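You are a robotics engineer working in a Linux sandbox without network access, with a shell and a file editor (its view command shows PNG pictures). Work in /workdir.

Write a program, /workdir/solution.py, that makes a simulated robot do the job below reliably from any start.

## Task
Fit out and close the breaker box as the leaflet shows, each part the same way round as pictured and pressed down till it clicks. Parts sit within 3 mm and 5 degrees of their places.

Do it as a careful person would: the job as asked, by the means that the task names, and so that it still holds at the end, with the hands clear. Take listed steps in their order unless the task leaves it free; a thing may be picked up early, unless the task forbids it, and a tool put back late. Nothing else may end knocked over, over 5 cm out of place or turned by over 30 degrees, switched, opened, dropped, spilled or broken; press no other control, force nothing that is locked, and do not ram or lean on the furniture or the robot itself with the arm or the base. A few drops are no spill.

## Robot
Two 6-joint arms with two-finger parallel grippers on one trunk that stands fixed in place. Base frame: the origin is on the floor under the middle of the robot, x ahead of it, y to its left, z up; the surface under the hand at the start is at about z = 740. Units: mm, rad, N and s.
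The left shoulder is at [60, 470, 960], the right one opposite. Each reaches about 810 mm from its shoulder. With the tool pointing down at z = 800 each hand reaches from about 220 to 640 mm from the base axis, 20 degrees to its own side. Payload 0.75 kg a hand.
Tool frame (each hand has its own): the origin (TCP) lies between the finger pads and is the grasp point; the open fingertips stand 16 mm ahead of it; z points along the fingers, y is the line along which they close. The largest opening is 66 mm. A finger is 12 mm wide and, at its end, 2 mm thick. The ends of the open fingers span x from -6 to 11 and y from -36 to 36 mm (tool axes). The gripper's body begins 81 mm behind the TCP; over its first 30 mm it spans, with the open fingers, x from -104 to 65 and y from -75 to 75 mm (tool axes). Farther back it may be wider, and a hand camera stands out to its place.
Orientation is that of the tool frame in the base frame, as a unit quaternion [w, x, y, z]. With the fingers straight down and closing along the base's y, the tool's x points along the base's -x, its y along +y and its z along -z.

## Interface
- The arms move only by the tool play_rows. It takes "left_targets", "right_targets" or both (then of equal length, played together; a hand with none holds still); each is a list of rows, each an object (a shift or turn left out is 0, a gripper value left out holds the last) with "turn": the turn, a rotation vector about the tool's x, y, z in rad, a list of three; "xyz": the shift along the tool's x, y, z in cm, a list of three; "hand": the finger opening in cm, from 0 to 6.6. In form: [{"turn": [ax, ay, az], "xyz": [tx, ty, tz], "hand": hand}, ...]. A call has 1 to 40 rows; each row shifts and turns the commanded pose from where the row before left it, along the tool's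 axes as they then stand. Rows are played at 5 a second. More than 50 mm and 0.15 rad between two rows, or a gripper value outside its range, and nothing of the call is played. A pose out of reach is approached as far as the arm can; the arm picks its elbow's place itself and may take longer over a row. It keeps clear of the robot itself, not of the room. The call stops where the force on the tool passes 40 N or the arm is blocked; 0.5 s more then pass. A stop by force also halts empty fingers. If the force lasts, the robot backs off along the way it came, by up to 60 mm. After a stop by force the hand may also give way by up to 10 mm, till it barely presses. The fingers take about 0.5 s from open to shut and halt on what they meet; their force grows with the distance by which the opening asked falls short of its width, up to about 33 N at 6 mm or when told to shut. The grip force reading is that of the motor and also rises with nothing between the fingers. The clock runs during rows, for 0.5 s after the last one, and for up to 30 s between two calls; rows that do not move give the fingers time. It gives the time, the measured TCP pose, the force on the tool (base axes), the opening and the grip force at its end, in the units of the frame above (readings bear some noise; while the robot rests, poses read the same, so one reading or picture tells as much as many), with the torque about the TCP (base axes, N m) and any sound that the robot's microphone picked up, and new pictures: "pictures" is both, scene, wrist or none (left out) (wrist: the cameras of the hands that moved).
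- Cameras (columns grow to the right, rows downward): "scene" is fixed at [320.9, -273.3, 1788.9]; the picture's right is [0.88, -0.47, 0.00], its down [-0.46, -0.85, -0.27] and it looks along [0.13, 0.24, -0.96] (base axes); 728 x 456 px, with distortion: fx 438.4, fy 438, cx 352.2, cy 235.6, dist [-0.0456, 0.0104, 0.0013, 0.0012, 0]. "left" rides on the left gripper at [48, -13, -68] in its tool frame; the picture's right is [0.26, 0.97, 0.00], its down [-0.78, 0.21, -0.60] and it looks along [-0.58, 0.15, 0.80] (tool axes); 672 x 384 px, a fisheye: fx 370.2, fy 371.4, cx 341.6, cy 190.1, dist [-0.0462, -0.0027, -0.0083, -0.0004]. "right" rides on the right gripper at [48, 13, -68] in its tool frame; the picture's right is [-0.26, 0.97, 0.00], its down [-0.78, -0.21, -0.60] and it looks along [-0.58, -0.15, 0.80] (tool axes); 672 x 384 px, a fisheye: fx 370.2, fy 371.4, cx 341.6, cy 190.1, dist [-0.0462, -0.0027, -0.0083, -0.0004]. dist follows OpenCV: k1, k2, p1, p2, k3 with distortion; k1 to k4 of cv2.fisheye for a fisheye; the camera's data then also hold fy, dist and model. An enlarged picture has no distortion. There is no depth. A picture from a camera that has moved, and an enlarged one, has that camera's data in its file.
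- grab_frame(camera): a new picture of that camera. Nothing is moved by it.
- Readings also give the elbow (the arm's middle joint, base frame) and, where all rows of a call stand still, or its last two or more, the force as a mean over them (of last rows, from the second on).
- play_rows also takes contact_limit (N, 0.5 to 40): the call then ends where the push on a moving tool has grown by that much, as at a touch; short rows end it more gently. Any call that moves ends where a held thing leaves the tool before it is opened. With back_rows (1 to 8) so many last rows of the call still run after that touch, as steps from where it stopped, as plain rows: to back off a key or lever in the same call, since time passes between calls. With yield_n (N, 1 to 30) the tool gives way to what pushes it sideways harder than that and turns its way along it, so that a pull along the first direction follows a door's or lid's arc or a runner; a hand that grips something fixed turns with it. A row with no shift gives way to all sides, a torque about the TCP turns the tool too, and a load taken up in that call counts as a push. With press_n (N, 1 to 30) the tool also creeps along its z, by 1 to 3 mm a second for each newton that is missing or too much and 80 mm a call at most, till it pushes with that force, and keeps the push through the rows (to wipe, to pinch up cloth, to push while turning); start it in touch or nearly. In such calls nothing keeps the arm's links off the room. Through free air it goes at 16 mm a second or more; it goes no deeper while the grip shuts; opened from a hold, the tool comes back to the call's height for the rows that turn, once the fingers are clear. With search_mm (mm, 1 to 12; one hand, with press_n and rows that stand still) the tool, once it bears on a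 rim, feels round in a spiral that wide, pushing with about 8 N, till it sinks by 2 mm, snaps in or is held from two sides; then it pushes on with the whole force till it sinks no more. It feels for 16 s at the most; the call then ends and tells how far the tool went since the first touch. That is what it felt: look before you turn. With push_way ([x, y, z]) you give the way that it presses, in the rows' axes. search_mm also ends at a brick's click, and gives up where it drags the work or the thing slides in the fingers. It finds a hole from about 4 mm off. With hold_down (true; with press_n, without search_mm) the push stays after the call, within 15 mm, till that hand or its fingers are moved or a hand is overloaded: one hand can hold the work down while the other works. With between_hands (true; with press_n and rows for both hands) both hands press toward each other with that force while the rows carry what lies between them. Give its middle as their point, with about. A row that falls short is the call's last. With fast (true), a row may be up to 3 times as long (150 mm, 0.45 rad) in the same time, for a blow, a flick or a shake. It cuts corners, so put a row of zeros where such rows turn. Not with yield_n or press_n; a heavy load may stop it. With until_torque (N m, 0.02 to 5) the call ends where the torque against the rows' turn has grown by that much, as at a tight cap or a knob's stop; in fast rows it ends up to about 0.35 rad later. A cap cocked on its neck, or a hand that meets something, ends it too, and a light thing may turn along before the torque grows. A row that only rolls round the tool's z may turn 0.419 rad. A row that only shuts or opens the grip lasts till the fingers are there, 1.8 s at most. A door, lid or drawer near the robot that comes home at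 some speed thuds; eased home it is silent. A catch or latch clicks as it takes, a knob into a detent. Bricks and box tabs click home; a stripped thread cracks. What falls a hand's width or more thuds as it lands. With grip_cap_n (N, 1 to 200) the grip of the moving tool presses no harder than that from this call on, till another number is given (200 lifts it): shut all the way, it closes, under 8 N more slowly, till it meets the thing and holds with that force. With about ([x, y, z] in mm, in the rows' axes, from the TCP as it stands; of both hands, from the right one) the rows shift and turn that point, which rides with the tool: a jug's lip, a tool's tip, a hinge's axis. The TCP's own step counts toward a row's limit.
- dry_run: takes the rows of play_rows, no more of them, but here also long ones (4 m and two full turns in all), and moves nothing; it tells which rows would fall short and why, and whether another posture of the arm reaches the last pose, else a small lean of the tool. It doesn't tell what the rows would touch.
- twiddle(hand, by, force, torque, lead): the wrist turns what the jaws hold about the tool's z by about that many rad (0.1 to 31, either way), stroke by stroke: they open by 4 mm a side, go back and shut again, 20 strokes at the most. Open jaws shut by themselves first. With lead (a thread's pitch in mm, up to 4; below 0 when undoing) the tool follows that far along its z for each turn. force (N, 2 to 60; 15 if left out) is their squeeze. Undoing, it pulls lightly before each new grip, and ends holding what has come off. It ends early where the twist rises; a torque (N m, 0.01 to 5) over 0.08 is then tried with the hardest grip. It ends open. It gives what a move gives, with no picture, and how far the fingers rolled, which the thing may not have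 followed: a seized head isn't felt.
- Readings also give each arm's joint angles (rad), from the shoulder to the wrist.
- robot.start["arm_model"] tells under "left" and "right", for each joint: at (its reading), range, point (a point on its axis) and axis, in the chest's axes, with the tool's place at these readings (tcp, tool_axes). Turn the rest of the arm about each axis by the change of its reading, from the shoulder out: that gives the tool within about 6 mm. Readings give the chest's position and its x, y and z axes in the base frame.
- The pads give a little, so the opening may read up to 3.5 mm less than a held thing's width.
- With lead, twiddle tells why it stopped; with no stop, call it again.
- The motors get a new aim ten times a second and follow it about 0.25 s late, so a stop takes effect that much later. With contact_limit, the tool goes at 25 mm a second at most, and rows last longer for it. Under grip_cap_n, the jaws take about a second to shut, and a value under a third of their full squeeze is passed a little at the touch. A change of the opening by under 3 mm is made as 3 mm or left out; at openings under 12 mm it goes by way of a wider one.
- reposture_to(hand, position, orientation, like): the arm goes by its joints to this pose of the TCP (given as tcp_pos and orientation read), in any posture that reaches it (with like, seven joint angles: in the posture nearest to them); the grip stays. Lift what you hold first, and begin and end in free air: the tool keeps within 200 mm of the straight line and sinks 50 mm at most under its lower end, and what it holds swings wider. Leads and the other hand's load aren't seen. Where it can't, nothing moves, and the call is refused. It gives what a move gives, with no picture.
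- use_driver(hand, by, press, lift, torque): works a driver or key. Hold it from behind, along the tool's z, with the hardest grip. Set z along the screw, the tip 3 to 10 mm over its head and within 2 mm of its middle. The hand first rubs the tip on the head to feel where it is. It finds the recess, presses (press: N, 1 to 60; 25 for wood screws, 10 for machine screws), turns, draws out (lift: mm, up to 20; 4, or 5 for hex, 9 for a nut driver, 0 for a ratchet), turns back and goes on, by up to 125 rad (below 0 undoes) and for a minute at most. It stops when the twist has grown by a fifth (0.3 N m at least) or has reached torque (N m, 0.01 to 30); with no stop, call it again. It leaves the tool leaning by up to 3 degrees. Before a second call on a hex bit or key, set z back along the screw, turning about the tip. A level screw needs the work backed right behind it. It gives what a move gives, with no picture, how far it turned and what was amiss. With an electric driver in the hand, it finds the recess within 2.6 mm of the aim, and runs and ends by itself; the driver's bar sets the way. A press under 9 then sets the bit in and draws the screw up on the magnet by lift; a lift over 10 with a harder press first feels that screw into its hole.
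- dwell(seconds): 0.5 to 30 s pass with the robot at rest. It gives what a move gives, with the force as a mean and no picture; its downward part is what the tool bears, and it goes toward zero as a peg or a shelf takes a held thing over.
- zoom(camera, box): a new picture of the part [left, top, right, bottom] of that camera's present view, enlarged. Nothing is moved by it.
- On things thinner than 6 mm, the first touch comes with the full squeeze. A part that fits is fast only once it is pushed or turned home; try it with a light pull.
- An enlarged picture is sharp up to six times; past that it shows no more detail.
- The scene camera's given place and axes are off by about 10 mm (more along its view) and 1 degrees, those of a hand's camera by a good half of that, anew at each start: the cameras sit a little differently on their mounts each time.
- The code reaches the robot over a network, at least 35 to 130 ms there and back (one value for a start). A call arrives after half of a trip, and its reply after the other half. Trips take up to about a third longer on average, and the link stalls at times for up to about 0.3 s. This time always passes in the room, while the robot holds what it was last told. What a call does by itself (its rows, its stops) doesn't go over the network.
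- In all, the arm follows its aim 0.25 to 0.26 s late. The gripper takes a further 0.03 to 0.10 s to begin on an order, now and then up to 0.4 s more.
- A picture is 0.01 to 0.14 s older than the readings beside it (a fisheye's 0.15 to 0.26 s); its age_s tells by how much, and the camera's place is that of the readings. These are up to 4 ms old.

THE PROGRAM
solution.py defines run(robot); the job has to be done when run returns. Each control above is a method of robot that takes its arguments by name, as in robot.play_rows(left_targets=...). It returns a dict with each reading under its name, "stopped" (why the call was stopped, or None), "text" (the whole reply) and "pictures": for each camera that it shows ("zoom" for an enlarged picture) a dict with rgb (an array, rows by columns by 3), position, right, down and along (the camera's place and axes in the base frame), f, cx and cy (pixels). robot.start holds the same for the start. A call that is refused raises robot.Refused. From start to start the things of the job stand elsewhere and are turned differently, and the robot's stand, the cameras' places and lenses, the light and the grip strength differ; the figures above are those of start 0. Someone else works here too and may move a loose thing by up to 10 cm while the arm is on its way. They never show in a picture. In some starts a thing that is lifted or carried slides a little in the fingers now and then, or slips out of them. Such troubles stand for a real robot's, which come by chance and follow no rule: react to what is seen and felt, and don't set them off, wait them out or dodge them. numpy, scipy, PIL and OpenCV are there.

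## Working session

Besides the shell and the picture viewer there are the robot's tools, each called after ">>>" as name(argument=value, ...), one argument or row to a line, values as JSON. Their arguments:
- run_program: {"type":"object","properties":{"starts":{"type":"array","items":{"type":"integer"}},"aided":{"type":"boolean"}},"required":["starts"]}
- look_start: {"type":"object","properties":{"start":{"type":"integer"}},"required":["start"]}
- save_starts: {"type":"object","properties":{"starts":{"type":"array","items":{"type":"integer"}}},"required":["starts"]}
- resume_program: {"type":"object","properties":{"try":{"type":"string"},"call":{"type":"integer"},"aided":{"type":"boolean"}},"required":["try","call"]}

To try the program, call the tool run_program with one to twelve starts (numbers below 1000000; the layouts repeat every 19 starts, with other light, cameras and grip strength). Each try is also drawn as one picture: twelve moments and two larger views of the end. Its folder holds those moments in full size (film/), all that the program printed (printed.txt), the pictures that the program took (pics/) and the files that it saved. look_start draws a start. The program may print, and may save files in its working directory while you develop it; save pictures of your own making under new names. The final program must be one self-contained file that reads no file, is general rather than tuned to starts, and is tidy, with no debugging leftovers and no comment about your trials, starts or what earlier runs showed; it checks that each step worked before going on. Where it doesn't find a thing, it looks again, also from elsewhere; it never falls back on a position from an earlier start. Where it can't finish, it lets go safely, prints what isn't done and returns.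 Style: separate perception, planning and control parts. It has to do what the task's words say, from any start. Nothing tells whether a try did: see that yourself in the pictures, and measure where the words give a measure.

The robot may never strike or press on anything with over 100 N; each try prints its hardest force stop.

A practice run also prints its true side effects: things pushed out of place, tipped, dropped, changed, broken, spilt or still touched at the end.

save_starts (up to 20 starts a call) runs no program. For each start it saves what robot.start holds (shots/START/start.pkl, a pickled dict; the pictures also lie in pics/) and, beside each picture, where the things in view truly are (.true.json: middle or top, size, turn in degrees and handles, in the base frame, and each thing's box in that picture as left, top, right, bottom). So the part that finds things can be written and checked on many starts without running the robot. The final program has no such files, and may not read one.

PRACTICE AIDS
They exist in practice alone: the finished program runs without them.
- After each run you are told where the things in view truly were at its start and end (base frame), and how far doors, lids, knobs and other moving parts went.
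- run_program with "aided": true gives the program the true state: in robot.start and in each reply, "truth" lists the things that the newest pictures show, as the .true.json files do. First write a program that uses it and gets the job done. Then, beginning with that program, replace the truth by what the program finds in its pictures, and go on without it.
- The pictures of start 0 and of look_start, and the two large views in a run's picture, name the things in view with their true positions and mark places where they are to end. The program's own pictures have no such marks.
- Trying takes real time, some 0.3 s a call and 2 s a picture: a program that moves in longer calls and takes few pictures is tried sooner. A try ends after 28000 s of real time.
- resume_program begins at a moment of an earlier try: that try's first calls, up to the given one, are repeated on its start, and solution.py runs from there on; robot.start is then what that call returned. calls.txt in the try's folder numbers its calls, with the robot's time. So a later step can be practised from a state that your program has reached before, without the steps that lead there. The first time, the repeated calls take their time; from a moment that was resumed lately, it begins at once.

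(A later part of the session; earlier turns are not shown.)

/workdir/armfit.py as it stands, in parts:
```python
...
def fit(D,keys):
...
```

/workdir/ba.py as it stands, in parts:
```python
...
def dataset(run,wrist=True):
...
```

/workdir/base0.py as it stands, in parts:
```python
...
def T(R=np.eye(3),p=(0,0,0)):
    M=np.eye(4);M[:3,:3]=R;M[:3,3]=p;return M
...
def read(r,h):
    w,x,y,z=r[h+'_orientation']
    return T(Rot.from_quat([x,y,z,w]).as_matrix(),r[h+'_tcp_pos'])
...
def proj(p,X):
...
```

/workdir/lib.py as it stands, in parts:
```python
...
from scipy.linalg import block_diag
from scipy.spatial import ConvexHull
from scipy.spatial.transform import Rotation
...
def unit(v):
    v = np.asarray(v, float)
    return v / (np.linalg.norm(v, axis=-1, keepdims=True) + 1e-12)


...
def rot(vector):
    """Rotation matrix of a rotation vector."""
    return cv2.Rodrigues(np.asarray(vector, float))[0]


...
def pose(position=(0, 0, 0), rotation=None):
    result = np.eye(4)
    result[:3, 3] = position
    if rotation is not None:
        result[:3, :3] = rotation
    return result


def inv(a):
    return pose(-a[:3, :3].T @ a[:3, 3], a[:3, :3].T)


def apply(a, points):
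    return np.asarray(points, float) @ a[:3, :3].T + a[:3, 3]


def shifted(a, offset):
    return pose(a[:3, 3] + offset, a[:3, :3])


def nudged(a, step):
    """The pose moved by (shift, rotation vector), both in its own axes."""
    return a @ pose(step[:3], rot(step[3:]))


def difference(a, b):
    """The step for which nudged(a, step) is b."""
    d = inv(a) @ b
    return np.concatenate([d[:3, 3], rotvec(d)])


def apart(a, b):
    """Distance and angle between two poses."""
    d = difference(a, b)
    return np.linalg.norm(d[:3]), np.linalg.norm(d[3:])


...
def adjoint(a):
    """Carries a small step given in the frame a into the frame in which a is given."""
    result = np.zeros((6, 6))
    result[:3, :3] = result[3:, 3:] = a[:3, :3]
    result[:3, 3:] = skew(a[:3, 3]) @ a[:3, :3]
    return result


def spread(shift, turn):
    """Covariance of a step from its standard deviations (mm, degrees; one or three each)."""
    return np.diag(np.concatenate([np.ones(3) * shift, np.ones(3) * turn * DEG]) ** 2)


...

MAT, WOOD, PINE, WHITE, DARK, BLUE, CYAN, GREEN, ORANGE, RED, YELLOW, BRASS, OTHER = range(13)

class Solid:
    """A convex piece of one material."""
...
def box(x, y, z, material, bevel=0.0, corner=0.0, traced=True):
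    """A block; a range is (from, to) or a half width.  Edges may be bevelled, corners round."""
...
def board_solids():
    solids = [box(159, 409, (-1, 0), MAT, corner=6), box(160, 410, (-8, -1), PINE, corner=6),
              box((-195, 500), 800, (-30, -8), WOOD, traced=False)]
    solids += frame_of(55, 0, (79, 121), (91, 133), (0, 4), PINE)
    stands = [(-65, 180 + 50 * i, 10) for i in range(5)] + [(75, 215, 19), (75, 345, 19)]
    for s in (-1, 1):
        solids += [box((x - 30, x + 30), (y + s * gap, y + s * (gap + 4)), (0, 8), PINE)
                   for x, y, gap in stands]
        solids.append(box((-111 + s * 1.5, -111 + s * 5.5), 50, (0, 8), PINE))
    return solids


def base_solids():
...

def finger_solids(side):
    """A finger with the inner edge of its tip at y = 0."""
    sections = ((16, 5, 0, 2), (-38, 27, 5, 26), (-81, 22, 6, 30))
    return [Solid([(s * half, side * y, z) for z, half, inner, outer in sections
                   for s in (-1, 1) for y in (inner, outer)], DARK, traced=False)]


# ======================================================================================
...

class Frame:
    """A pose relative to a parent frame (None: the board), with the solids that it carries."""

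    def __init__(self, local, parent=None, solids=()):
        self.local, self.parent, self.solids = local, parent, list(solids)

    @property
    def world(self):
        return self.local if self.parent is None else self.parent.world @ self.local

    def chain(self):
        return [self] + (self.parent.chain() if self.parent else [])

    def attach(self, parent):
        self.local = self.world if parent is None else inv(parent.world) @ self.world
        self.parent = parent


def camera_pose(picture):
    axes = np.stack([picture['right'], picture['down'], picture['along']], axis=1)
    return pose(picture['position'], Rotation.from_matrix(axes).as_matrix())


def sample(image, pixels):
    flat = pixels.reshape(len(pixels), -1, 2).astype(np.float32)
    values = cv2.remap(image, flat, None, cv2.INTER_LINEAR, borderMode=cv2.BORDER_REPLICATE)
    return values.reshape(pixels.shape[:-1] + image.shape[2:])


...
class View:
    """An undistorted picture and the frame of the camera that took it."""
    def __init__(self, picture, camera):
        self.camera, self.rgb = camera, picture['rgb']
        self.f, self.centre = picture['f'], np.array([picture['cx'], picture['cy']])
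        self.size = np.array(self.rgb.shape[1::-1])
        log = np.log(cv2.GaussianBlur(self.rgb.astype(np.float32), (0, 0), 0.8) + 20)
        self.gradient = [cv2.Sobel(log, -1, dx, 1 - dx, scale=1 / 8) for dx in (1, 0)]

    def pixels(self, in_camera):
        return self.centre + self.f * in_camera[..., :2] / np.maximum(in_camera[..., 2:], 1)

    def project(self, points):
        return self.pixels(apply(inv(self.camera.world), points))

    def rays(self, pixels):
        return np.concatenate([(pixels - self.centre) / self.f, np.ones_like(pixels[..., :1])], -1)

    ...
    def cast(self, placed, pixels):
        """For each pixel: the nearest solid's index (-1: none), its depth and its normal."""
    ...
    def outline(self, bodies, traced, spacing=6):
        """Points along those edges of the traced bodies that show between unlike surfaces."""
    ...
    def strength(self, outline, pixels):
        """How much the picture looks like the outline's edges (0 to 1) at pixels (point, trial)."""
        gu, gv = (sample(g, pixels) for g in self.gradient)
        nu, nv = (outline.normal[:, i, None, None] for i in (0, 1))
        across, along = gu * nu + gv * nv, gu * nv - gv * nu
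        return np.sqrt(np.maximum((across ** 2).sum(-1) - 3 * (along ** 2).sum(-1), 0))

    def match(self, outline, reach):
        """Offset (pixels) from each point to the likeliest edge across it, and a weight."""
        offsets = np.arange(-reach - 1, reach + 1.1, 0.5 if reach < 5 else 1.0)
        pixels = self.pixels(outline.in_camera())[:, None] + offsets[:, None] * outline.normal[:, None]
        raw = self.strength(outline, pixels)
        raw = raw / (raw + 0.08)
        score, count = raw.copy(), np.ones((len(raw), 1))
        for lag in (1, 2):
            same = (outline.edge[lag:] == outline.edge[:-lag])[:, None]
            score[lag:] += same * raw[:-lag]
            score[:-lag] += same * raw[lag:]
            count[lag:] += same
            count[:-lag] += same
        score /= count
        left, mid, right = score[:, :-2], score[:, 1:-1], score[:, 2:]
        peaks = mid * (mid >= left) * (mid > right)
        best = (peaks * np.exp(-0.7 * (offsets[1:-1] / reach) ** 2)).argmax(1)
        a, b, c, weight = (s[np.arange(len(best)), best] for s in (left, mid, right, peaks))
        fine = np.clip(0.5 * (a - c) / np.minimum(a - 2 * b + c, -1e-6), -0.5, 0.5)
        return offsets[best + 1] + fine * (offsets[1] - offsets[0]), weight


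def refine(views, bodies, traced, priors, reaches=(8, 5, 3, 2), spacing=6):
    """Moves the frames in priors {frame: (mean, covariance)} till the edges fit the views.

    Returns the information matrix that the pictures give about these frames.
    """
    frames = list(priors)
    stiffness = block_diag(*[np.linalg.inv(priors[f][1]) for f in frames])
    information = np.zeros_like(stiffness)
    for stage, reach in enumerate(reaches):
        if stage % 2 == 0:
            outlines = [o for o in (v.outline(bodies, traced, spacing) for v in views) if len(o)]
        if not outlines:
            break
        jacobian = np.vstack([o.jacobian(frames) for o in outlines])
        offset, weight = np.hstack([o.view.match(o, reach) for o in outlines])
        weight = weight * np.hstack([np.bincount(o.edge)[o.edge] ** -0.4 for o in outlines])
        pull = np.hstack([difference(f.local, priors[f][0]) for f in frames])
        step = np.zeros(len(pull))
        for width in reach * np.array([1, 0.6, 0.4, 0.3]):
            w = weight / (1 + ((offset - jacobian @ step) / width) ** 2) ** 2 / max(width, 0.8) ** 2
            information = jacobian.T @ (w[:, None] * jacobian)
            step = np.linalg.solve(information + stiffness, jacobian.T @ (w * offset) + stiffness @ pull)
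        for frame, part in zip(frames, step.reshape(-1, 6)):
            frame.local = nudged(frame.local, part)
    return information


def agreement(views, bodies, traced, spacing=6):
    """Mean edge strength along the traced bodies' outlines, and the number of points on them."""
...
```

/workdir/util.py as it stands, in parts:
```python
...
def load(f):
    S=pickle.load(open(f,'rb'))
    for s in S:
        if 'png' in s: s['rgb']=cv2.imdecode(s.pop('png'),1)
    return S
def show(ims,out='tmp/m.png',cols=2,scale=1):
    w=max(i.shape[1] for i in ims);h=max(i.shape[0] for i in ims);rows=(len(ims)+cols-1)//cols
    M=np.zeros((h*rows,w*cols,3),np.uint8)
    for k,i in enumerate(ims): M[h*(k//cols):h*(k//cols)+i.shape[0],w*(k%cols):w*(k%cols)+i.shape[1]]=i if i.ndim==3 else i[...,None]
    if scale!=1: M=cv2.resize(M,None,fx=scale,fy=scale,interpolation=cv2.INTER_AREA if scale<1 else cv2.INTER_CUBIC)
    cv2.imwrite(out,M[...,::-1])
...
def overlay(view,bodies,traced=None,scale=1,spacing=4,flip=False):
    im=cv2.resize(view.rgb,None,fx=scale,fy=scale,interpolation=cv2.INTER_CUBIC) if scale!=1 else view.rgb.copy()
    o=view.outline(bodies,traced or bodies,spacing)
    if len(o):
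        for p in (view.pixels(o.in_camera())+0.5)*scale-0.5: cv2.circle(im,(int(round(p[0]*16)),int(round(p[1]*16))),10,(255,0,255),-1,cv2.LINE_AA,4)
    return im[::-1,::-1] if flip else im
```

View /workdir/tmp/m.png

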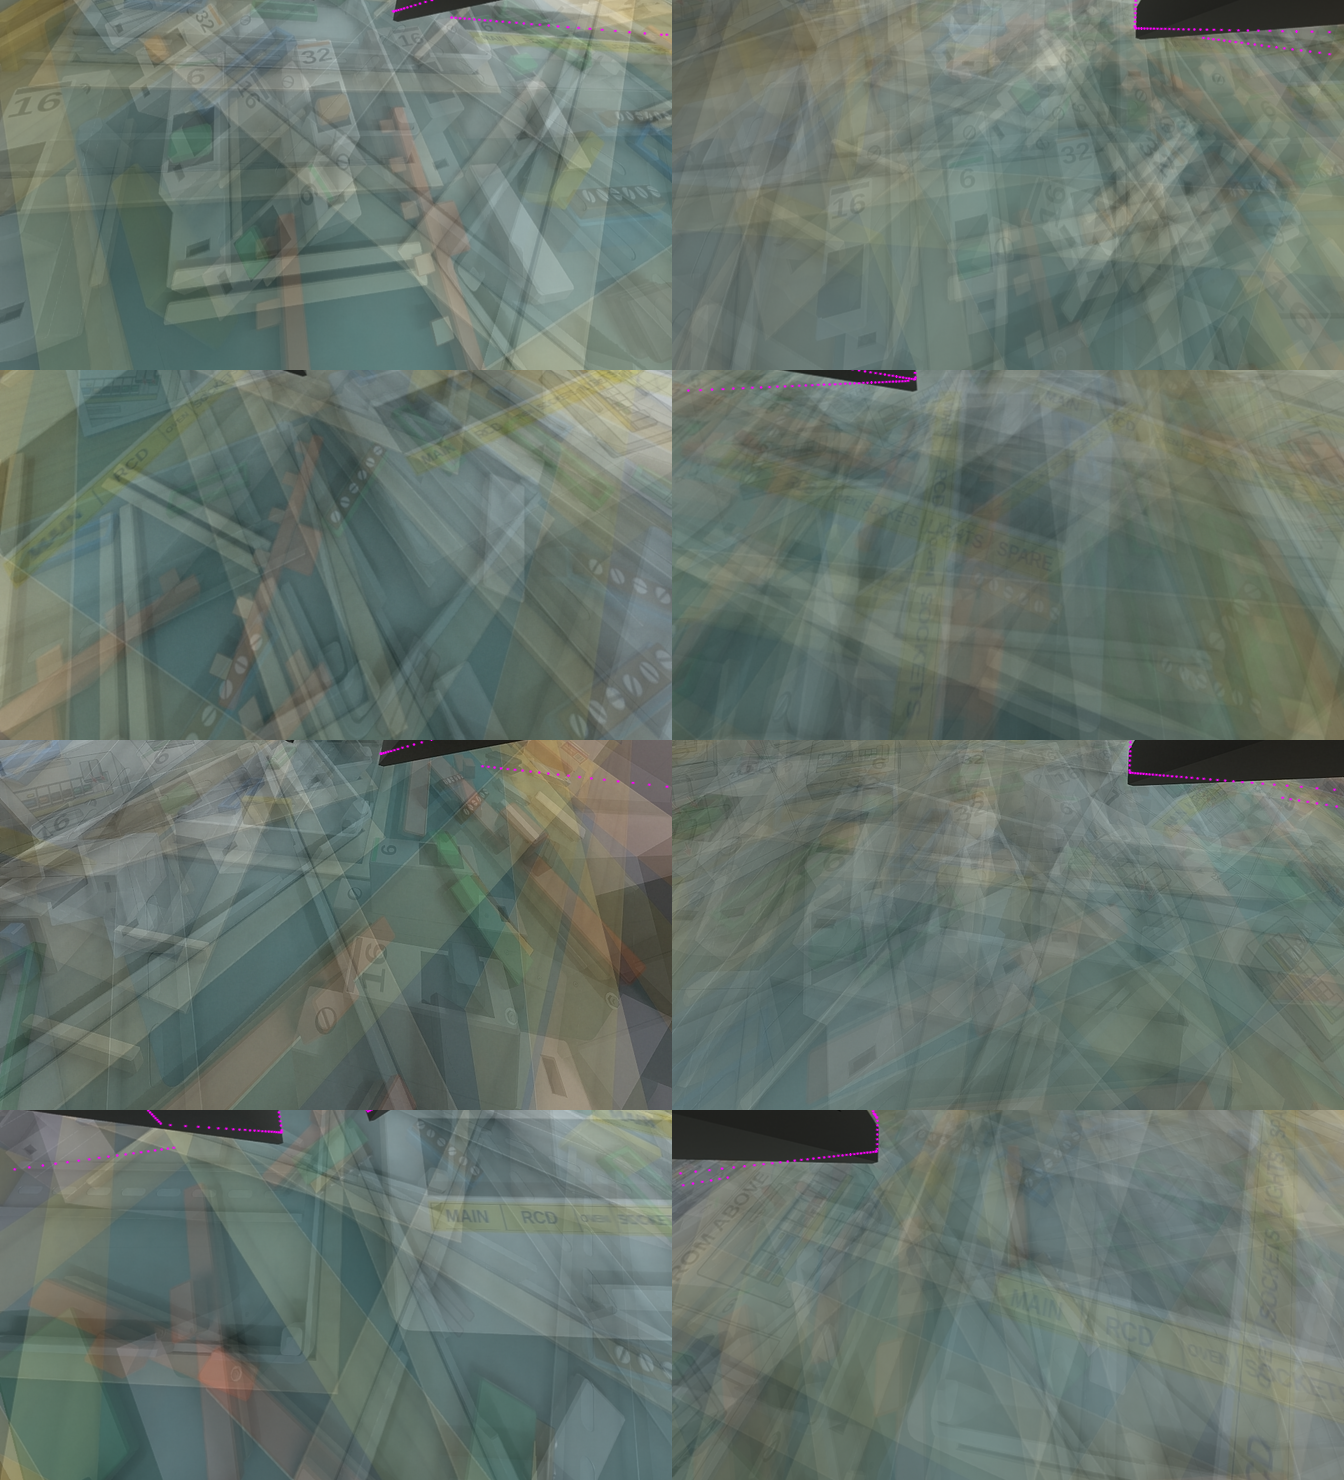

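```bash
cd /workdir && cat > tmp/k.py <<'E'
import sys; sys.path.insert(0,'.')
from lib import *
from util import *
FD=pickle.load(open('tmp/fingers.pkl','rb')); ims=[]
for i in (0,2,3,5,8,11):
    s,m,m0,W,h=FD[i]; s=dict(s); s['rgb']=(255*(s['rgb']/140).clip(0,1)**0.7).astype(np.uint8)
    v=View(s,Frame(m)); F=[Frame(pose([0,sd*W/2,0]),None,[Solid(x.vertices,DARK) for x in finger_solids(sd)]) for sd in(-1,1)]
    ims.append(overlay(v,F,flip=True,spacing=7)[0:340])
show(ims,cols=2)
E
python tmp/k.py | cut -c1-150
```

```text
(no output)
```

View /workdir/tmp/m.png

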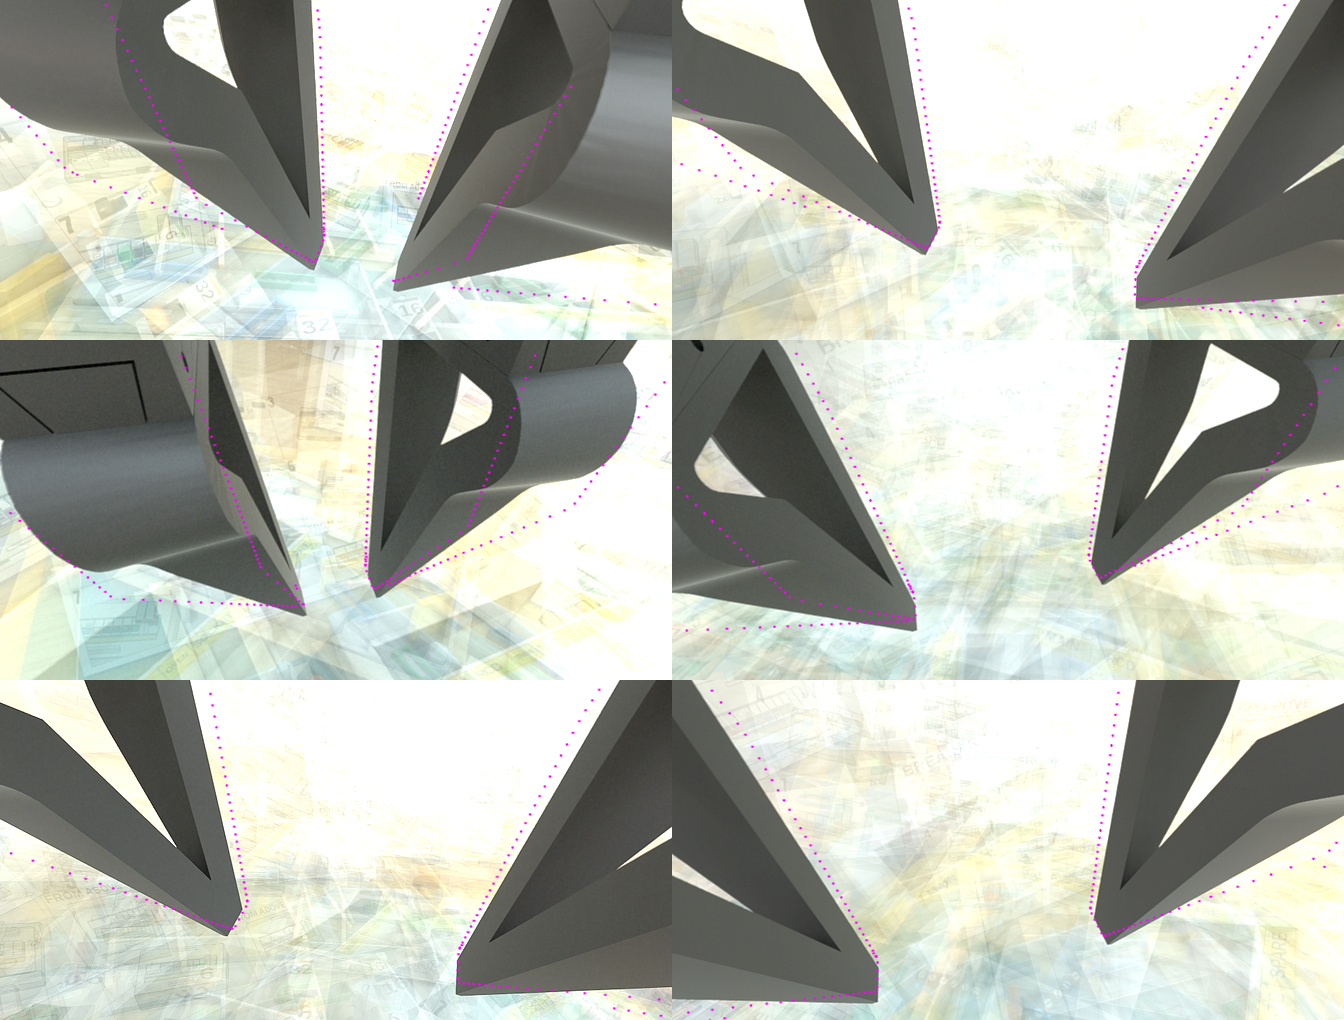

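```bash
cd /workdir && cat > tmp/k.py <<'E'
import sys; sys.path.insert(0,'.')
from lib import *
from util import *
from scipy.optimize import least_squares
np.set_printoptions(precision=2,suppress=True,linewidth=200)
FD=pickle.load(open('tmp/fingers.pkl','rb')); O=[]
for i,(s,m,m0,W,h) in enumerate(FD):
    v=View(s,Frame(m)); g=cv2.resize(s['rgb'][...,1],None,fx=2,fy=2,interpolation=cv2.INTER_CUBIC); mask=cv2.morphologyEx((g<68).astype(np.uint8),cv2.MORPH_OPEN,np.ones((3,3)))
    C=(np.vstack([c[:,0] for c in cv2.findContours(mask,cv2.RETR_EXTERNAL,cv2.CHAIN_APPROX_NONE)[0] if len(c)>800])[::4]+0.5)/2-0.5
    for sd in(-1,1):
        P=v.project(apply(pose([0,sd*W/2,0]),finger_solids(sd)[0].vertices)); hull=cv2.convexHull(P.astype(np.float32)); tip=v.project([[0,sd*W/2,16]])[0]
        d=np.array([cv2.pointPolygonTest(hull,tuple(map(float,c)),True) for c in C]); r=np.linalg.norm(C-tip,axis=1)
        O.append((i,sd,v,W,C[(d>-14)&(d<14)&((r<85)|((r<200)&(C[:,1]-tip[1]>0.75*r)))]))
def verts(x,sd,W): return np.array([(xx,sd*(y+W/2),z) for z,a,b,c,d in ((x[0],*x[1:5]),(-38,*x[5:9])) for xx in(a,b) for y in(c,d)])
x0=np.array([16,-5,8,0,2,-25,22,6,26.])
def res(x):
    R=[(x[:9]-x0)/3,x[9:]*3]
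    for i,sd,v,W,C in O:
        m=nudged(FD[i][1],x[9+i//3*6:][:6]*np.r_[[.5]*3,[.003]*3]); E=ConvexHull(v.pixels(apply(inv(m),verts(x,sd,W)))).equations
        R.append((C@E[:,:2].T+E[:,2]).max(1)+0.25)
    return np.concatenate(R)
s=least_squares(res,np.r_[x0,np.zeros(36)],loss='soft_l1',f_scale=0.5); print(s.x[:9],np.median(abs(s.fun)),np.sqrt(np.diag(np.linalg.inv(s.jac.T@s.jac)))[:9]); print(s.x[9:].reshape(6,6)*np.r_[[.5]*3,[3]*3])
# which reading goes with the picture
import armfit
from base0 import read
A=pickle.load(open('tmp/armdata.pkl','rb'))
for run in ['008_start0','008_start14']:
    S=pickle.load(open(f'runs/{run}/survey.pkl','rb'))
    for h in('left','right'):
        D=[d for d in A if d['run']==run and d['h']==h]; P=[s for s in S if s['label']==h]; M=np.array([inv(read(s['reading'],h))@camera_pose(s) for s in P]); m=M.mean(0); m=pose(m[:3,3],Rotation.from_matrix(m[:3,:3]).as_matrix()); print(m[:3,3],M[:,:3,3].std(0),P[0]['position'],P[0]['right'])
        for d,mi in zip(D,M): d['H']=d['H']@mi@inv(m)
        ch,x,r,w=armfit.fit(D,['off','mount','base']); print('  fixed',np.sqrt((r[w>.6]**2).mean(0)),(w>.6).sum())
E
python tmp/k.py | cut -c1-170
```

```text
[ 19.26  -3.74   6.27   0.36   2.02 -23.61  17.29   5.76  28.34] 0.40839341556215913 [0.28 0.3  0.29 0.04 0.14 0.32 0.33 0.05 0.58]
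[[ -0.02  -0.65   2.63   0.13   0.53  -3.64]
 [  1.    -0.11   2.33   0.21  -6.31  12.15]
 [ -0.27  -0.04   2.18   0.74  -2.55  -4.17]
 [  0.03  -0.1    2.13   1.24   4.27  -1.79]
 [  1.09  -0.51   3.46   2.1  -11.72   5.65]
 [ -1.14  -0.15   4.65   2.62  12.08  -5.15]]
[ 47.4 -13.8 -68.3] [0.2 0.2 0.2] [425.3  44.  897.9] [ 0.9 -0.4  0.2]
  fixed [0.4 0.5 0.6 2.1 2.2 1.5] 23
[ 47.8  12.6 -67.6] [0.2 0.2 0.1] [400.8 -20.4 917. ] [-0.1  1.   0.3]
  fixed [0.6 0.4 0.5 3.  3.6 1.6] 22
[ 47.4 -13.8 -68.3] [0.2 0.2 0.2] [381.7  33.8 919.9] [-0.2  1.  -0.1]
  fixed [0.5 0.4 0.6 1.8 1.9 1.1] 26
[ 47.8  12.6 -67.6] [0.2 0.2 0.2] [374.  -87.2 936.8] [-0.7  0.7 -0.1]
  fixed [0.5 0.4 0.5 2.2 2.3 1.3] 25
```

```bash
cd /workdir && sed -i -e 's/x\[9:\]\*3\]/x[9:]*12]/' -e 's/(-38,\*x/(-48,*x/' -e '/^# which/,$d' tmp/k.py && python tmp/k.py | cut -c1-170
```

```text
[ 17.06  -2.47   7.54   0.35   1.94 -25.15  20.34   6.55  31.32] 0.4504884768043951 [0.19 0.14 0.14 0.04 0.14 0.2  0.28 0.06 0.6 ]
[[ 0.34 -0.27  0.05  0.08  0.23 -2.83]
 [ 0.02  0.25 -0.24 -0.13 -0.43  9.59]
 [-0.11  0.16 -0.2  -0.03 -0.8  -4.  ]
 [ 0.01  0.02 -0.23 -0.02  1.18 -0.25]
 [ 0.21 -0.35  0.87  0.11 -0.16  0.19]
 [-0.37 -0.01  2.23  0.05  0.14 -0.14]]
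```

```bash
cd /workdir
python - <<'E'
s=open('src/b_models.py').read()
s=s.replace("BLUE, CYAN, GREEN, ORANGE, RED","BLUE, GREEN, ORANGE, AMBER, RED")
i=s.index('def finger_solids')
s=s[:i]+'''def finger_solids(side):
    """A finger, lofted through sections (z, x from and to, y from and to); it shuts at y = 0."""
    sections = ((16.5, -2.3, 7.7, 0.3, 2), (-15, -13.4, 13.9, 3.3, 16.3),
                (-48, -25, 21, 6.5, 31), (-81, -25, 21, 6.5, 31))
    rings = [[(x, side * y, s[0]) for x in s[1:3] for y in s[3:]] for s in sections]
    return [Solid(np.vstack(rings[:2]), DARK), Solid(np.vstack(rings[1:]), DARK, traced=False)]
'''
s=s.replace("box((-195, 500), 800, (-30, -8), WOOD, traced=False)","box((-195, 200), (-480, 440), (-30, -8), WOOD, traced=False),\n              box((200, 280), (190, 440), (-30, -8), WOOD, traced=False),\n              box((200, 280), (-480, -230), (-30, -8), WOOD, traced=False)")
open('src/b_models.py','w').write(s)
E
python - <<'E'
from util import *
from lib import *
from ba import dataset
G=dataset('005_start15',False); V=G[0]['V']
S=load('runs/005_start15/survey.pkl')
for s in S:
    if s['label'][:3] in('red','ora','blu'):
        l=np.log(s['rgb']+8.).reshape(-1,3); a=l[:,0]-l[:,1]; b=l[:,2]-l[:,1]
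        m={'red':(a>0.5)&(b>-.3),'ora':(a>.3)&(b<-.6),'blu':b>.3}[s['label'][:3]]
        print(s['label'],m.sum(),np.percentile(np.c_[a,b,l[:,1]][m],[10,50,90],axis=0).T.round(2).tolist())
# orthophotos of the surroundings
from base0 import proj
ims=[]
for run in('005_start15','008_start0'):
    S=load(f'runs/{run}/survey.pkl'); C=pickle.load(open(f'tmp/{run}.cache','rb'))['scene']; p=dict(S[0],position=C[:3,3],right=C[:3,0],down=C[:3,1],along=C[:3,2])
    xs=np.arange(500,-400,-2);ys=np.arange(750,-750,-2); P=np.array([(x,y,-8) for x in xs for y in ys],float)
    im=sample(p['rgb'],proj(p,P).reshape(len(xs),len(ys),2)); im[::50,::4]=255; im[::4,25::50]=255; ims.append(im)
show(ims)
E
```

```text
red-lever main switch 561 [[0.86, 1.11, 1.21], [-0.29, -0.23, -0.13], [3.43, 3.61, 3.89]]
blue-lever safety switch 3756 [[-1.08, -0.8, -0.45], [0.41, 0.5, 0.54], [4.39, 4.74, 4.86]]
orange-lever breaker 804 [[0.44, 0.51, 0.53], [-1.31, -1.07, -0.7], [4.58, 4.88, 4.94]]
```

View /workdir/tmp/m.png

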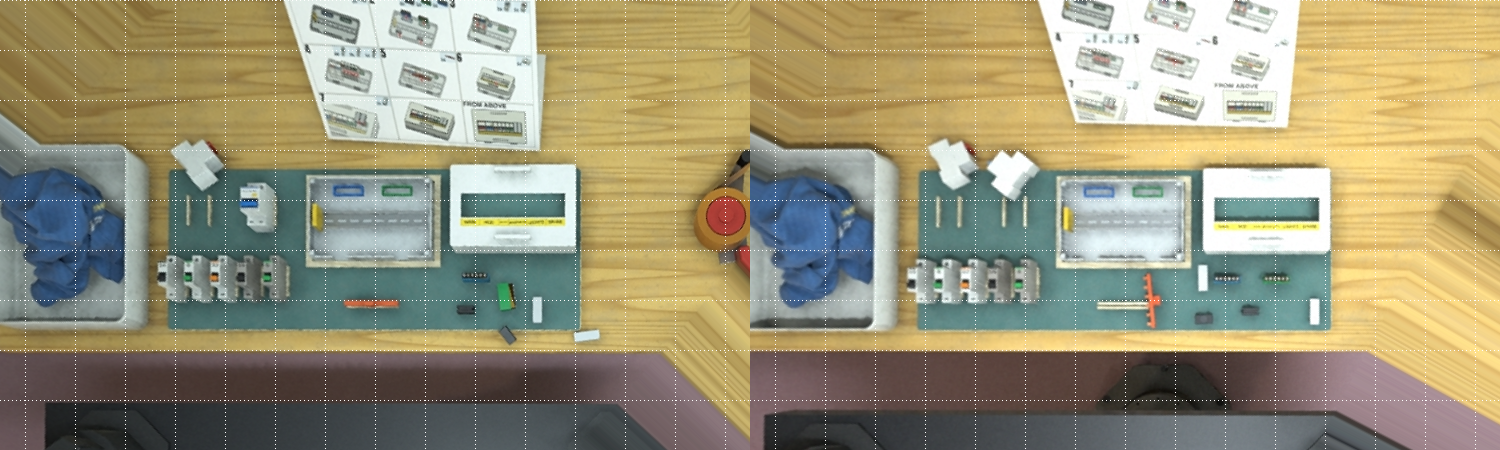

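```bash
cd /workdir && mkdir -p old && cp -r src lib.py ba.py armfit.py old/ && python - <<'E'
s=open('src/b_models.py').read()
i=s.index("box((-195, 200), (-480"); j=s.index("]\n",s.index("(-480, -230)"))
s=s[:i]+"box((-198, 195), (-560, 440), (-30, -8), WOOD, traced=False)"+s[j:]
open('src/b_models.py','w').write(s)

s=open('src/d_vision.py').read()
s=s.replace('''class Frame:''','''# Each material's hue as (log red/green, log blue/green), its scatter in hue and in saturation,
# and the range of its log brightness.
COLOURS = {MAT: (-0.325, -0.02, 0.035, 0.04, 3.5, 5.2), WOOD: (0.155, -0.47, 0.04, 0.06, 4.0, 5.6),
           PINE: (0.02, -0.17, 0.035, 0.04, 4.1, 5.7), WHITE: (-0.05, -0.01, 0.045, 0.04, 4.3, 6.0),
           DARK: (-0.03, -0.01, 0.07, 0.06, 2.0, 4.45), BLUE: (-0.72, 0.42, 0.12, 0.18, 3.2, 5.3),
           GREEN: (-0.88, -0.44, 0.07, 0.22, 3.4, 5.4), ORANGE: (0.6, -0.37, 0.13, 0.1, 3.6, 5.3),
           AMBER: (0.5, -1.05, 0.1, 0.2, 3.6, 5.4), RED: (1.08, -0.17, 0.1, 0.15, 2.8, 4.7),
           YELLOW: (0.09, -1.05, 0.07, 0.18, 3.9, 5.7), BRASS: (0.05, -0.3, 0.09, 0.25, 3.2, 5.6)}
HUE_STEP, HUE_BINS, SHADE_STEP, SHADE_BINS = 0.02, 160, 0.15, 42


def colour_table():
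    """For each material and each quantised colour: how well they go together (0 to 1)."""
    hues = (np.arange(HUE_BINS) - HUE_BINS // 2) * HUE_STEP
    a, b, shade = np.meshgrid(hues, hues, np.arange(SHADE_BINS) * SHADE_STEP, indexing='ij')
    table = np.full((OTHER + 1, a.size), 0.5, np.float32)
    grain = 1.8 * np.exp(-shade)
    for material, (red, blue, across, along, darkest, brightest) in COLOURS.items():
        c, s = unit([red, blue])
        distance = ((((a - red) * c + (b - blue) * s) / np.hypot(along, grain)) ** 2
                    + (((a - red) * s - (b - blue) * c) / np.hypot(across, grain)) ** 2
                    + ((shade - np.clip(shade, darkest, brightest)) / 0.09) ** 2)
        table[material] = (1 / (1 + (distance / 7) ** 2)).ravel()
    return table


COLOUR_TABLE = colour_table()


def hue_and_shade(rgb):
    log = np.log(rgb.astype(np.float32) + 8)
    return cv2.transform(log, np.float32([[1, -1, 0], [0, -1, 1], [0, 1, 0]]))


def colour_codes(colours):
    hue = np.clip(colours[..., :2] / HUE_STEP + HUE_BINS // 2 + 0.5, 0, HUE_BINS - 1).astype(np.int32)
    shade = np.clip(colours[..., 2] / SHADE_STEP + 0.5, 0, SHADE_BINS - 1).astype(np.int32)
    return (hue[..., 0] * HUE_BINS + hue[..., 1]) * SHADE_BINS + shade


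def colour_cast(colours, guess):
    """A picture's cast and exposure: the shift that makes mat, wood and white look as they should."""
    colours = colours[::8, ::8].reshape(-1, 3)
    if guess is None:
        def fit(cast):
            return np.log(COLOUR_TABLE[[[MAT], [WOOD], [WHITE]], colour_codes(colours - cast)].mean(1)
                          + 0.02).sum() - 4 * np.dot(cast, cast)
        shifts = np.arange(-0.24, 0.25, 0.03)
        guess = np.array(max(itertools.product(shifts, shifts, [0]), key=fit))
    mat = colours[np.linalg.norm((colours - guess)[:, :2] - COLOURS[MAT][:2], axis=1) < 0.08]
    if len(mat) < 0.05 * len(colours):
        return guess
    return np.r_[np.median(mat[:, :2], axis=0) - COLOURS[MAT][:2], np.percentile(mat[:, 2], 70) - 4.86]


class Frame:''')
s=s.replace('''def camera_pose(''','''class Camera(Frame):
    tint = None


def camera_pose(''')
s=s.replace('''        log = np.log(cv2.GaussianBlur(self.rgb.astype(np.float32), (0, 0), 0.8) + 20)
        self.gradient = [cv2.Sobel(log, -1, dx, 1 - dx, scale=1 / 8) for dx in (1, 0)]
''','''        smooth = cv2.GaussianBlur(self.rgb.astype(np.float32), (0, 0), 0.8)
        log, colours = np.log(smooth + 20), hue_and_shade(smooth)
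        self.gradient = [cv2.Sobel(log, -1, dx, 1 - dx, scale=1 / 8) for dx in (1, 0)]
        tint = colour_cast(colours, camera.tint)
        camera.tint = tint if camera.tint is None else 0.7 * camera.tint + 0.3 * tint
        self.codes = colour_codes(colours - np.float32(np.r_[tint[:2], (tint[2] + camera.tint[2]) / 2]))

    def likeness(self, materials, pixels):
        """How well the colours at the pixels go with the materials."""
        u, v = (np.clip(pixels[..., i] + 0.5, 0, self.size[i] - 1).astype(int) for i in (0, 1))
        return COLOUR_TABLE[materials, self.codes[v, u]]
''')
s=s.replace('''        return np.sqrt(np.maximum((across ** 2).sum(-1) - 3 * (along ** 2).sum(-1), 0))
''','''        contrast = np.sqrt(np.maximum((across ** 2).sum(-1) - 3 * (along ** 2).sum(-1), 0))
        result = contrast / (contrast + np.where(outline.sides[:, :1] == outline.sides[:, 1:], 0.04, 0.08))
        for side, away in enumerate((-2.5, 2.5)):
            like = self.likeness(outline.sides[:, side, None], pixels + away * outline.normal[:, None])
            result *= 0.35 + 0.65 * maximum_filter1d(like, 3)
        return result, contrast
''')
i=s.index("        raw = self.strength(outline, pixels)"); j=s.index("def refine")
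s=s[:i]+'''        raw = np.stack(self.strength(outline, pixels), -1)
        total, count = raw.copy(), np.ones((len(raw), 1, 1))
        for lag in (1, 2):
            same = (outline.edge[lag:] == outline.edge[:-lag])[:, None, None]
            total[lag:] += same * raw[:-lag]
            total[:-lag] += same * raw[lag:]
            count[lag:] += same
            count[:-lag] += same
        score, contrast = np.moveaxis(total / count, -1, 0)
        left, mid, right = contrast[:, :-2], contrast[:, 1:-1], contrast[:, 2:]
        peaks = score[:, 1:-1] * (mid >= left) * (mid > right)
        best = (peaks * np.exp(-0.7 * (offsets[1:-1] / reach) ** 2)).argmax(1)
        a, b, c, weight = (s[np.arange(len(best)), best] for s in (left, mid, right, peaks))
        fine = np.clip(0.5 * (a - c) / np.minimum(a - 2 * b + c, -1e-6), -0.5, 0.5)
        return offsets[best + 1] + fine * (offsets[1] - offsets[0]), weight

    def grid(self, step, low=(0, 0), high=(1e4, 1e4)):
        """Pixels (row, column, 2) at even steps within a box."""
        low, high = np.maximum(low, 0), np.minimum(high, self.size - 1)
        return np.stack(np.meshgrid(*[np.arange(a, b, step) for a, b in zip(low, high)]), -1).astype(float)


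def align(view, bodies, frame, covariance, rounds=7, tries=1500):
    """Moves a frame that carries the view's camera till the colours roughly fit the bodies."""
    rng = np.random.default_rng(0)
    placed, grid = view.placed(bodies), view.grid(4)
    pixels = grid[::2, ::2].reshape(-1, 2)
    hit, depth, _ = view.cast(placed, pixels)
    materials = np.array([OTHER if frame in bodies[p[0]].chain() else p[1].material
                          for p in placed] + [OTHER])[hit]
    present = [m for m in np.unique(materials) if m not in (OTHER, BRASS, DARK)]
    if not present:
        return
    chosen = [rng.permutation(np.flatnonzero(materials == m)) for m in present]
    chosen = np.concatenate([c[:int(3 * np.sqrt(len(c)))] for c in chosen])
    layer = np.searchsorted(present, materials[chosen])
    mount = inv(frame.world) @ view.camera.world
    points = apply(mount, view.rays(pixels[chosen]) * depth[chosen, None])
    maps = [view.likeness(m, grid) for m in present]
    mean, scatter, stiffness = np.zeros(6), covariance * 1.5, np.linalg.inv(covariance)
    for _ in range(rounds):
        steps = rng.multivariate_normal(mean, scatter, tries)
        moved = (points - steps[:, None, :3]) @ Rotation.from_rotvec(steps[:, 3:]).as_matrix()
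        at = view.pixels(apply(inv(mount), moved)) / 4
        blur = np.clip(0.15 * np.median(at.std(0)), 0.6, 5)
        stack = np.array([cv2.GaussianBlur(m, (0, 0), blur) for m in maps])
        u, v = (np.clip(at[..., i] + 0.5, 0, stack.shape[2 - i] - 1).astype(int) for i in (0, 1))
        score = stack[layer, v, u].mean(1) - 0.001 * ((steps @ stiffness) * steps).sum(1)
        best = steps[np.argsort(-score)[:tries // 50]]
        mean, scatter = best[:10].mean(0), np.cov(best.T) + 0.08 * scatter
    frame.local = nudged(frame.local, mean)


'''+s[j:]
s=s.replace('''edges (0 to 1) at pixels (point, trial)."""''','''edges (0 to 1), and the bare contrast."""''')
open('src/d_vision.py','w').write(s)
s=open('src/a_geometry.py').read()
s=s.replace("from scipy.spatial import","from scipy.ndimage import maximum_filter1d\nfrom scipy.spatial import",1)
open('src/a_geometry.py','w').write(s)
E
cat > src/c_kinematics.py <<'E'

# ======================================================================================
# Kinematics
# ======================================================================================

class Chain:
    """An arm as built: waist, shoulder, elbow and a spherical wrist, with the shoulder as origin."""

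    USED = [0, 1, 3, 4, 5, 6]

    def __init__(self, model):
        at, points, axes, self.limits = (np.array(model[key])[self.USED]
                                         for key in ('at', 'point', 'axis', 'range'))
        self.shoulder = points[1]
        upper, fore = points[2] - points[1], points[4] - points[2]
        self.upper, self.fore = np.linalg.norm(upper), np.linalg.norm(fore)
        self.hand = np.linalg.norm(model['tcp'] - points[4])
        self.sign = np.sign(axes[0][2])
        ahead = np.array([np.cos(at[0]), self.sign * np.sin(at[0]), 0])
        self.crank = np.arctan2(upper @ ahead, upper[2]) - at[1]

    def frames(self, q):
        """Tool pose, and a point on and the direction of each joint's axis."""
        waist = rot(Z * self.sign * q[0])
        side = waist[:, 1]
        elbow = self.upper * (waist @ rot(Y * (q[1] + self.crank)))[:, 2]
        fore = waist @ rot(Y * (q[1] + q[2])) @ rot(Z * self.sign * q[3])
        wrist = elbow + self.fore * fore[:, 2]
        tool = fore @ rot(Y * q[4]) @ rot(Z * self.sign * q[5])
        points = np.array([0 * elbow, 0 * elbow, elbow, wrist, wrist, wrist])
        axes = np.array([self.sign * Z, side, side, self.sign * fore[:, 2], fore[:, 1],
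                         self.sign * tool[:, 2]])
        return pose(wrist + self.hand * tool[:, 2], tool), points, axes

    def solve(self, tools):
        """Joint angles (elbow up, wrist bent down) and wrist distances for an array of poses."""
        turn = tools[..., :3, :3]
        wrist = tools[..., :3, 3] - self.hand * turn[..., 2]
        reach = np.linalg.norm(wrist, axis=-1)
        bearing = np.arctan2(wrist[..., 1], wrist[..., 0])
        bend = np.arccos(np.clip((reach ** 2 - self.upper ** 2 - self.fore ** 2)
                                 / (2 * self.upper * self.fore), -1, 1))
        lean = (np.arccos(wrist[..., 2] / reach)
                - np.arctan2(self.fore * np.sin(bend), self.upper + self.fore * np.cos(bend)))
        c, s, cp, sp = np.cos(bearing), np.sin(bearing), np.cos(lean + bend), np.sin(lean + bend)
        fore = np.stack([np.stack([c * cp, s * cp, -sp], -1), np.stack([-s, c, 0 * c], -1),
                         np.stack([c * sp, s * sp, cp], -1)], -2)
        rest = fore @ turn
        q = np.stack([self.sign * bearing, lean - self.crank, bend + self.crank,
                      self.sign * np.arctan2(rest[..., 1, 2], rest[..., 0, 2]),
                      np.arccos(np.clip(rest[..., 2, 2], -1, 1)),
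                      self.sign * np.arctan2(rest[..., 2, 1], -rest[..., 2, 0])], -1)
        return q, reach


class Calibration:
    """An arm as it truly is: its shoulder's pose, its joints' offsets and its camera's mount.

    All three are fitted to the camera poses that the pictures have given so far.
    """

    JOINT_NOISE = np.array([0.6, 0.6, 0.6, 1.5, 1.5, 1.5]) / 1000
    PRIOR = block_diag(spread((25, 25, 15), (0.25, 0.25, 1.0)),
                       np.diag([0.005, 0.012, 0.012, 0.05, 0.04, 0.06]) ** 2, spread(5, 0.5))

    def __init__(self, chain, shoulder, mount):
        self.chain, self.nominal = chain, (shoulder, mount)
        self.shoulder, self.offsets, self.mount = shoulder, np.zeros(6), mount
        self.covariance = self.PRIOR
        self.sightings, self.mounts = [], []

    def frames(self, q):
        tool, points, axes = self.chain.frames(q + self.offsets)
        return self.shoulder @ tool, apply(self.shoulder, points), axes @ self.shoulder[:3, :3].T

    def forward(self, q):
        return self.frames(q)[0]

    def solve(self, tools):
        q, reach = self.chain.solve(inv(self.shoulder) @ tools)
        return q - self.offsets, reach

    def linearised(self, q):
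        """The camera's pose, its slope in the fitted values, and the scatter that they leave."""
        tool, points, axes = self.frames(q)
        camera = tool @ self.mount
        turn = camera[:3, :3]
        joints = np.c_[np.cross(axes, camera[:3, 3] - points) @ turn, axes @ turn].T
        slope = np.c_[adjoint(inv(camera) @ self.shoulder), joints, np.eye(6)]
        return camera, slope, joints * self.JOINT_NOISE ** 2 @ joints.T + spread(0.3, 0.1)

    def doubt(self, q):
        """Covariance of the tool's pose, as far as it shows in the hand's pictures."""
        _, slope, noise = self.linearised(q)
        carry = adjoint(self.mount)
        return carry @ (slope @ self.covariance @ slope.T + noise) @ carry.T

    def add_sighting(self, q, tool, information):
        carry = adjoint(inv(self.mount))
        doubt = carry @ np.linalg.inv(information + np.linalg.inv(spread(50, 20))) @ carry.T
        self.sightings.append((q, tool @ self.mount, np.linalg.inv(4 * doubt + self.linearised(q)[2])))
        del self.sightings[8:-32]
        self.fit()

    def add_mount(self, mount, information):
        doubt = np.linalg.inv(information + np.linalg.inv(spread(50, 20)))
        self.mounts.append((mount, np.linalg.inv(9 * doubt + spread(0.3, 0.1))))
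        self.fit()

    def fit(self):
        stiffness = np.linalg.inv(self.PRIOR)
        for _ in range(4 if len(self.sightings) < 10 else 1):
            pull = np.r_[difference(self.shoulder, self.nominal[0]), -self.offsets,
                         difference(self.mount, self.nominal[1])]
            terms = [(np.eye(18)[12:], difference(self.mount, m), w) for m, w in self.mounts]
            for q, seen, weight in self.sightings:
                camera, slope, _ = self.linearised(q)
                terms.append((slope, difference(camera, seen), weight))
            step, trust = np.zeros(18), np.ones(len(terms))
            for _ in range(3):
                self.covariance = np.linalg.inv(
                    stiffness + sum(t * s.T @ w @ s for t, (s, _, w) in zip(trust, terms)))
                step = self.covariance @ (stiffness @ pull
                                          + sum(t * s.T @ w @ r for t, (s, r, w) in zip(trust, terms)))
                trust = [1 / (1 + (r - s @ step) @ w @ (r - s @ step) / 15) for s, r, w in terms]
            self.shoulder, self.mount = nudged(self.shoulder, step[:6]), nudged(self.mount, step[12:])
            self.offsets = self.offsets + step[6:12]

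E
./mk.sh; cat > t2.py <<'E'
from lib import *
from util import *
from base0 import read
import time,sys
np.set_printoptions(precision=1,suppress=True,linewidth=200)
for run in ['008_start0','008_start14','008_start9','005_start3','005_start7','005_start15']:
    S=load(f'runs/{run}/survey.pkl'); C=pickle.load(open(f'tmp/{run}.cache','rb'))
    B=[Frame(pose(),None,board_solids()),Frame(pose([55,0,0]),None,base_solids())]
    t=time.time(); origin=Frame(pose()); cam=Camera(shifted(camera_pose(S[0]),[-520,0,-748]),origin)
    V=[View(s,cam) for s in S[1:4]]
    align(V[1],B,origin,spread((60,60,15),(1,1,2))); align(V[1],B,origin,spread(15,1),4); c=cam.world
    refine(V,B,B,{origin:(origin.local,spread(15,1.5))},(12,8,8,5,3,2,2))
    b=np.array([t for t in S[0]['truth'] if t['name']=='breaker box board'][0]['centre'])
    robot=cam.world@inv(camera_pose(S[0])); est=inv(robot)[:3,3]
    print(run,(c-C['scene'])[:3,3],(cam.world-C['scene'])[:3,3],est-b,agreement(V,B,B),cam.tint.round(2).tolist(),time.time()-t)
    for h in('left','right'):
        P=[(k,s) for k,s in enumerate(S) if s['label']==h]
        if not P: continue
        ch=Chain(S[0]['arm_model'][h]); cal=Calibration(ch,pose(S[0]['chest']+ch.shoulder-est),inv(read(P[0][1]['reading'],h))@camera_pose(P[0][1]))
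        hand=Frame(pose()); c=Camera(cal.mount,hand); out=[]; t=time.time()
        for n,(k,s) in enumerate(P[:10]):
            r=s['reading']; q=np.array(r[h+'_joint angles'])[ch.USED]; v=View(s,c)
            F=[Frame(pose([0,sd*r[h+'_gripper_width']/2,0]),hand,finger_solids(sd)) for sd in(-1,1)]
            if n<3:
                info=refine([v],F,F,{c:(cal.mount,cal.covariance[12:,12:]*2)},(50,30,20,12,8,5,3,2) if n==0 else (5,3,2,2)); out.append(f'F{agreement([v],F,F)[0]:.2f}'); cal.add_mount(c.local,info)
            c.local=cal.mount; hand.local=p=cal.forward(q); D=cal.doubt(q); sd=np.sqrt(np.trace(D[:3,:3])+150**2*np.trace(D[3:,3:]))
            if sd>3: align(v,B+F,hand,D)
            info=refine([v],B+F,B,{hand:(p,D*2)},(12,8,5,3,2,2)); a=agreement([v],B+F,B)[0]
            e=apart(c.world,C[k]@inv(read(r,h))@camera_pose(s)); out.append(f'[{sd:.0f} {apart(p,hand.local)[0]:.1f} a{a:.2f} e{e[0]:.1f}]'); cal.add_sighting(q,hand.local,info); c.local=cal.mount
        print('  ',*out,difference(cal.nominal[1],cal.mount)[:3],round(time.time()-t,1))
E
python t2.py
```

```text
008_start0 [ -3.3 -15.9 -16.6] [-10.8  -8.5  -7.3] [17.8  4.3 -2.1] (np.float64(0.4524373824583459), 3363) [0.0, 0.0, 0.05] 1.1443490982055664
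   F0.54 [45 21.8 a0.45 e1.4] F0.48 [4 0.4 a0.48 e0.4] F0.48 [3 1.4 a0.59 e1.7] [2 0.8 a0.58 e0.6] [2 1.0 a0.51 e1.6] [1 1.3 a0.52 e1.7] [1 0.4 a0.52 e0.5] [1 0.9 a0.49 e0.9] [1 0.8 a0.49 e1.5] [1 0.2 a0.53 e0.8] [6.5 1.3 0.1] 2.1
   F0.53 [45 17.9 a0.39 e2.4] F0.52 [3 1.5 a0.48 e0.7] F0.50 [2 0.4 a0.46 e0.4] [2 1.1 a0.43 e0.3] [2 1.0 a0.51 e1.8] [1 0.8 a0.48 e2.3] [1 0.3 a0.49 e3.2] [2 0.3 a0.51 e0.5] [1 0.4 a0.49 e1.3] [1 0.9 a0.35 e2.6] [ -1.9  -0.8 -11.8] 2.4
008_start14 [14.   8.4  2.8] [-1.8 -1.2 -1.3] [ -0.4   3.4 -19.6] (np.float64(0.4124651565577071), 3662) [-0.03, 0.04, -0.03] 1.2834162712097168
   F0.45 [45 21.7 a0.52 e0.2] F0.54 [2 1.0 a0.46 e1.0] F0.57 [3 1.7 a0.48 e2.7] [2 1.1 a0.52 e1.9] [2 0.3 a0.59 e0.2] [1 0.5 a0.43 e2.4] [1 0.3 a0.48 e1.5] [1 0.8 a0.46 e1.1] [1 0.6 a0.45 e1.7] [1 0.9 a0.55 e0.3] [0.7 0.9 8.2] 1.5
   F0.52 [45 17.9 a0.49 e1.7] F0.51 [2 0.3 a0.46 e0.5] F0.52 [2 0.4 a0.44 e3.6] [3 1.1 a0.46 e0.2] [2 0.5 a0.48 e1.1] [2 0.4 a0.45 e0.1] [1 0.9 a0.45 e0.7] [1 1.1 a0.40 e0.4] [1 0.4 a0.49 e1.2] [1 0.3 a0.46 e1.1] [-6.9  3.3  6.7] 1.9
008_start9 [ 4.3 -8.3  0.7] [-1.2 -5.3 -2.8] [ 9.4 15.2  8.9] (np.float64(0.4672018535407811), 3144) [-0.05, 0.03, 0.1] 0.7295522689819336
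   F0.52 [45 19.2 a0.30 e22.1] F0.50 [4 8.8 a0.31 e17.2] F0.49 [4 5.8 a0.35 e16.5] [3 4.1 a0.20 e15.3] [2 3.7 a0.38 e14.3] [2 3.5 a0.38 e8.6] [2 1.7 a0.32 e12.3] [2 3.3 a0.38 e10.4] [2 3.2 a0.14 e11.0] [2 2.5 a0.32 e12.2] [-2.1  3.6 -3.9] 2.0
   F0.50 [45 16.8 a0.42 e3.3] F0.53 [2 1.6 a0.13 e15.0] F0.57 [2 1.2 a0.07 e26.0] [3 2.1 a0.13 e11.6] [2 2.8 a0.15 e10.9] [2 2.8 a0.28 e9.6] [2 4.9 a0.34 e5.2] [2 0.6 a0.08 e9.7] [2 1.7 a0.13 e9.4] [2 2.8 a0.18 e13.2] [4.1 2.8 1.4] 1.4
005_start3 [-14.3 -21.3  -0.6] [ 1.5  0.2 -1.1] [ 4.9 18.3 -2.1] (np.float64(0.4620869455260943), 3111) [-0.02, -0.02, 0.03] 0.6417446136474609
005_start7 [ -6.4 -15.6  11.2] [-2.   3.5 -5.3] [-24.2 -14.9  -1. ] (np.float64(0.4111054329726494), 4051) [-0.01, 0.07, 0.05] 0.7515199184417725
005_start15 [ -4.4  -0.1 -17.2] [ -2.8 -12.3  -9.6] [-0.4  5.2  9. ] (np.float64(0.42802981766644976), 4450) [-0.03, -0.0, -0.01] 0.7273354530334473
```

```bash
cd /workdir && sed -e "s/^for run in .*/ims=[]\nfor run in ['008_start9']:/" -e 's/P\[:10\]/P[:1]/' -e 's/^            if sd>3: align(v,B+F,hand,D)/            ims.append(overlay(v,B+F,flip=True)); align(v,B+F,hand,D); ims.append(overlay(v,B+F,flip=True))/' -e 's/^            e=apart/            ims.append(overlay(v,B+F,flip=True)); e=apart/' t2.py > t3.py; echo "show(ims,cols=3,scale=0.7)" >> t3.py; python t3.py
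```

```text
008_start9 [ 4.3 -8.3  0.7] [-1.2 -5.3 -2.8] [ 9.4 15.2  8.9] (np.float64(0.4672018535407811), 3144) [-0.05, 0.03, 0.1] 1.1925137042999268
   F0.52 [45 19.2 a0.30 e22.1] [-1.6  3.8 -3.8] 0.6
   F0.50 [45 16.8 a0.42 e3.3] [4.4 2.  2.1] 0.7
```

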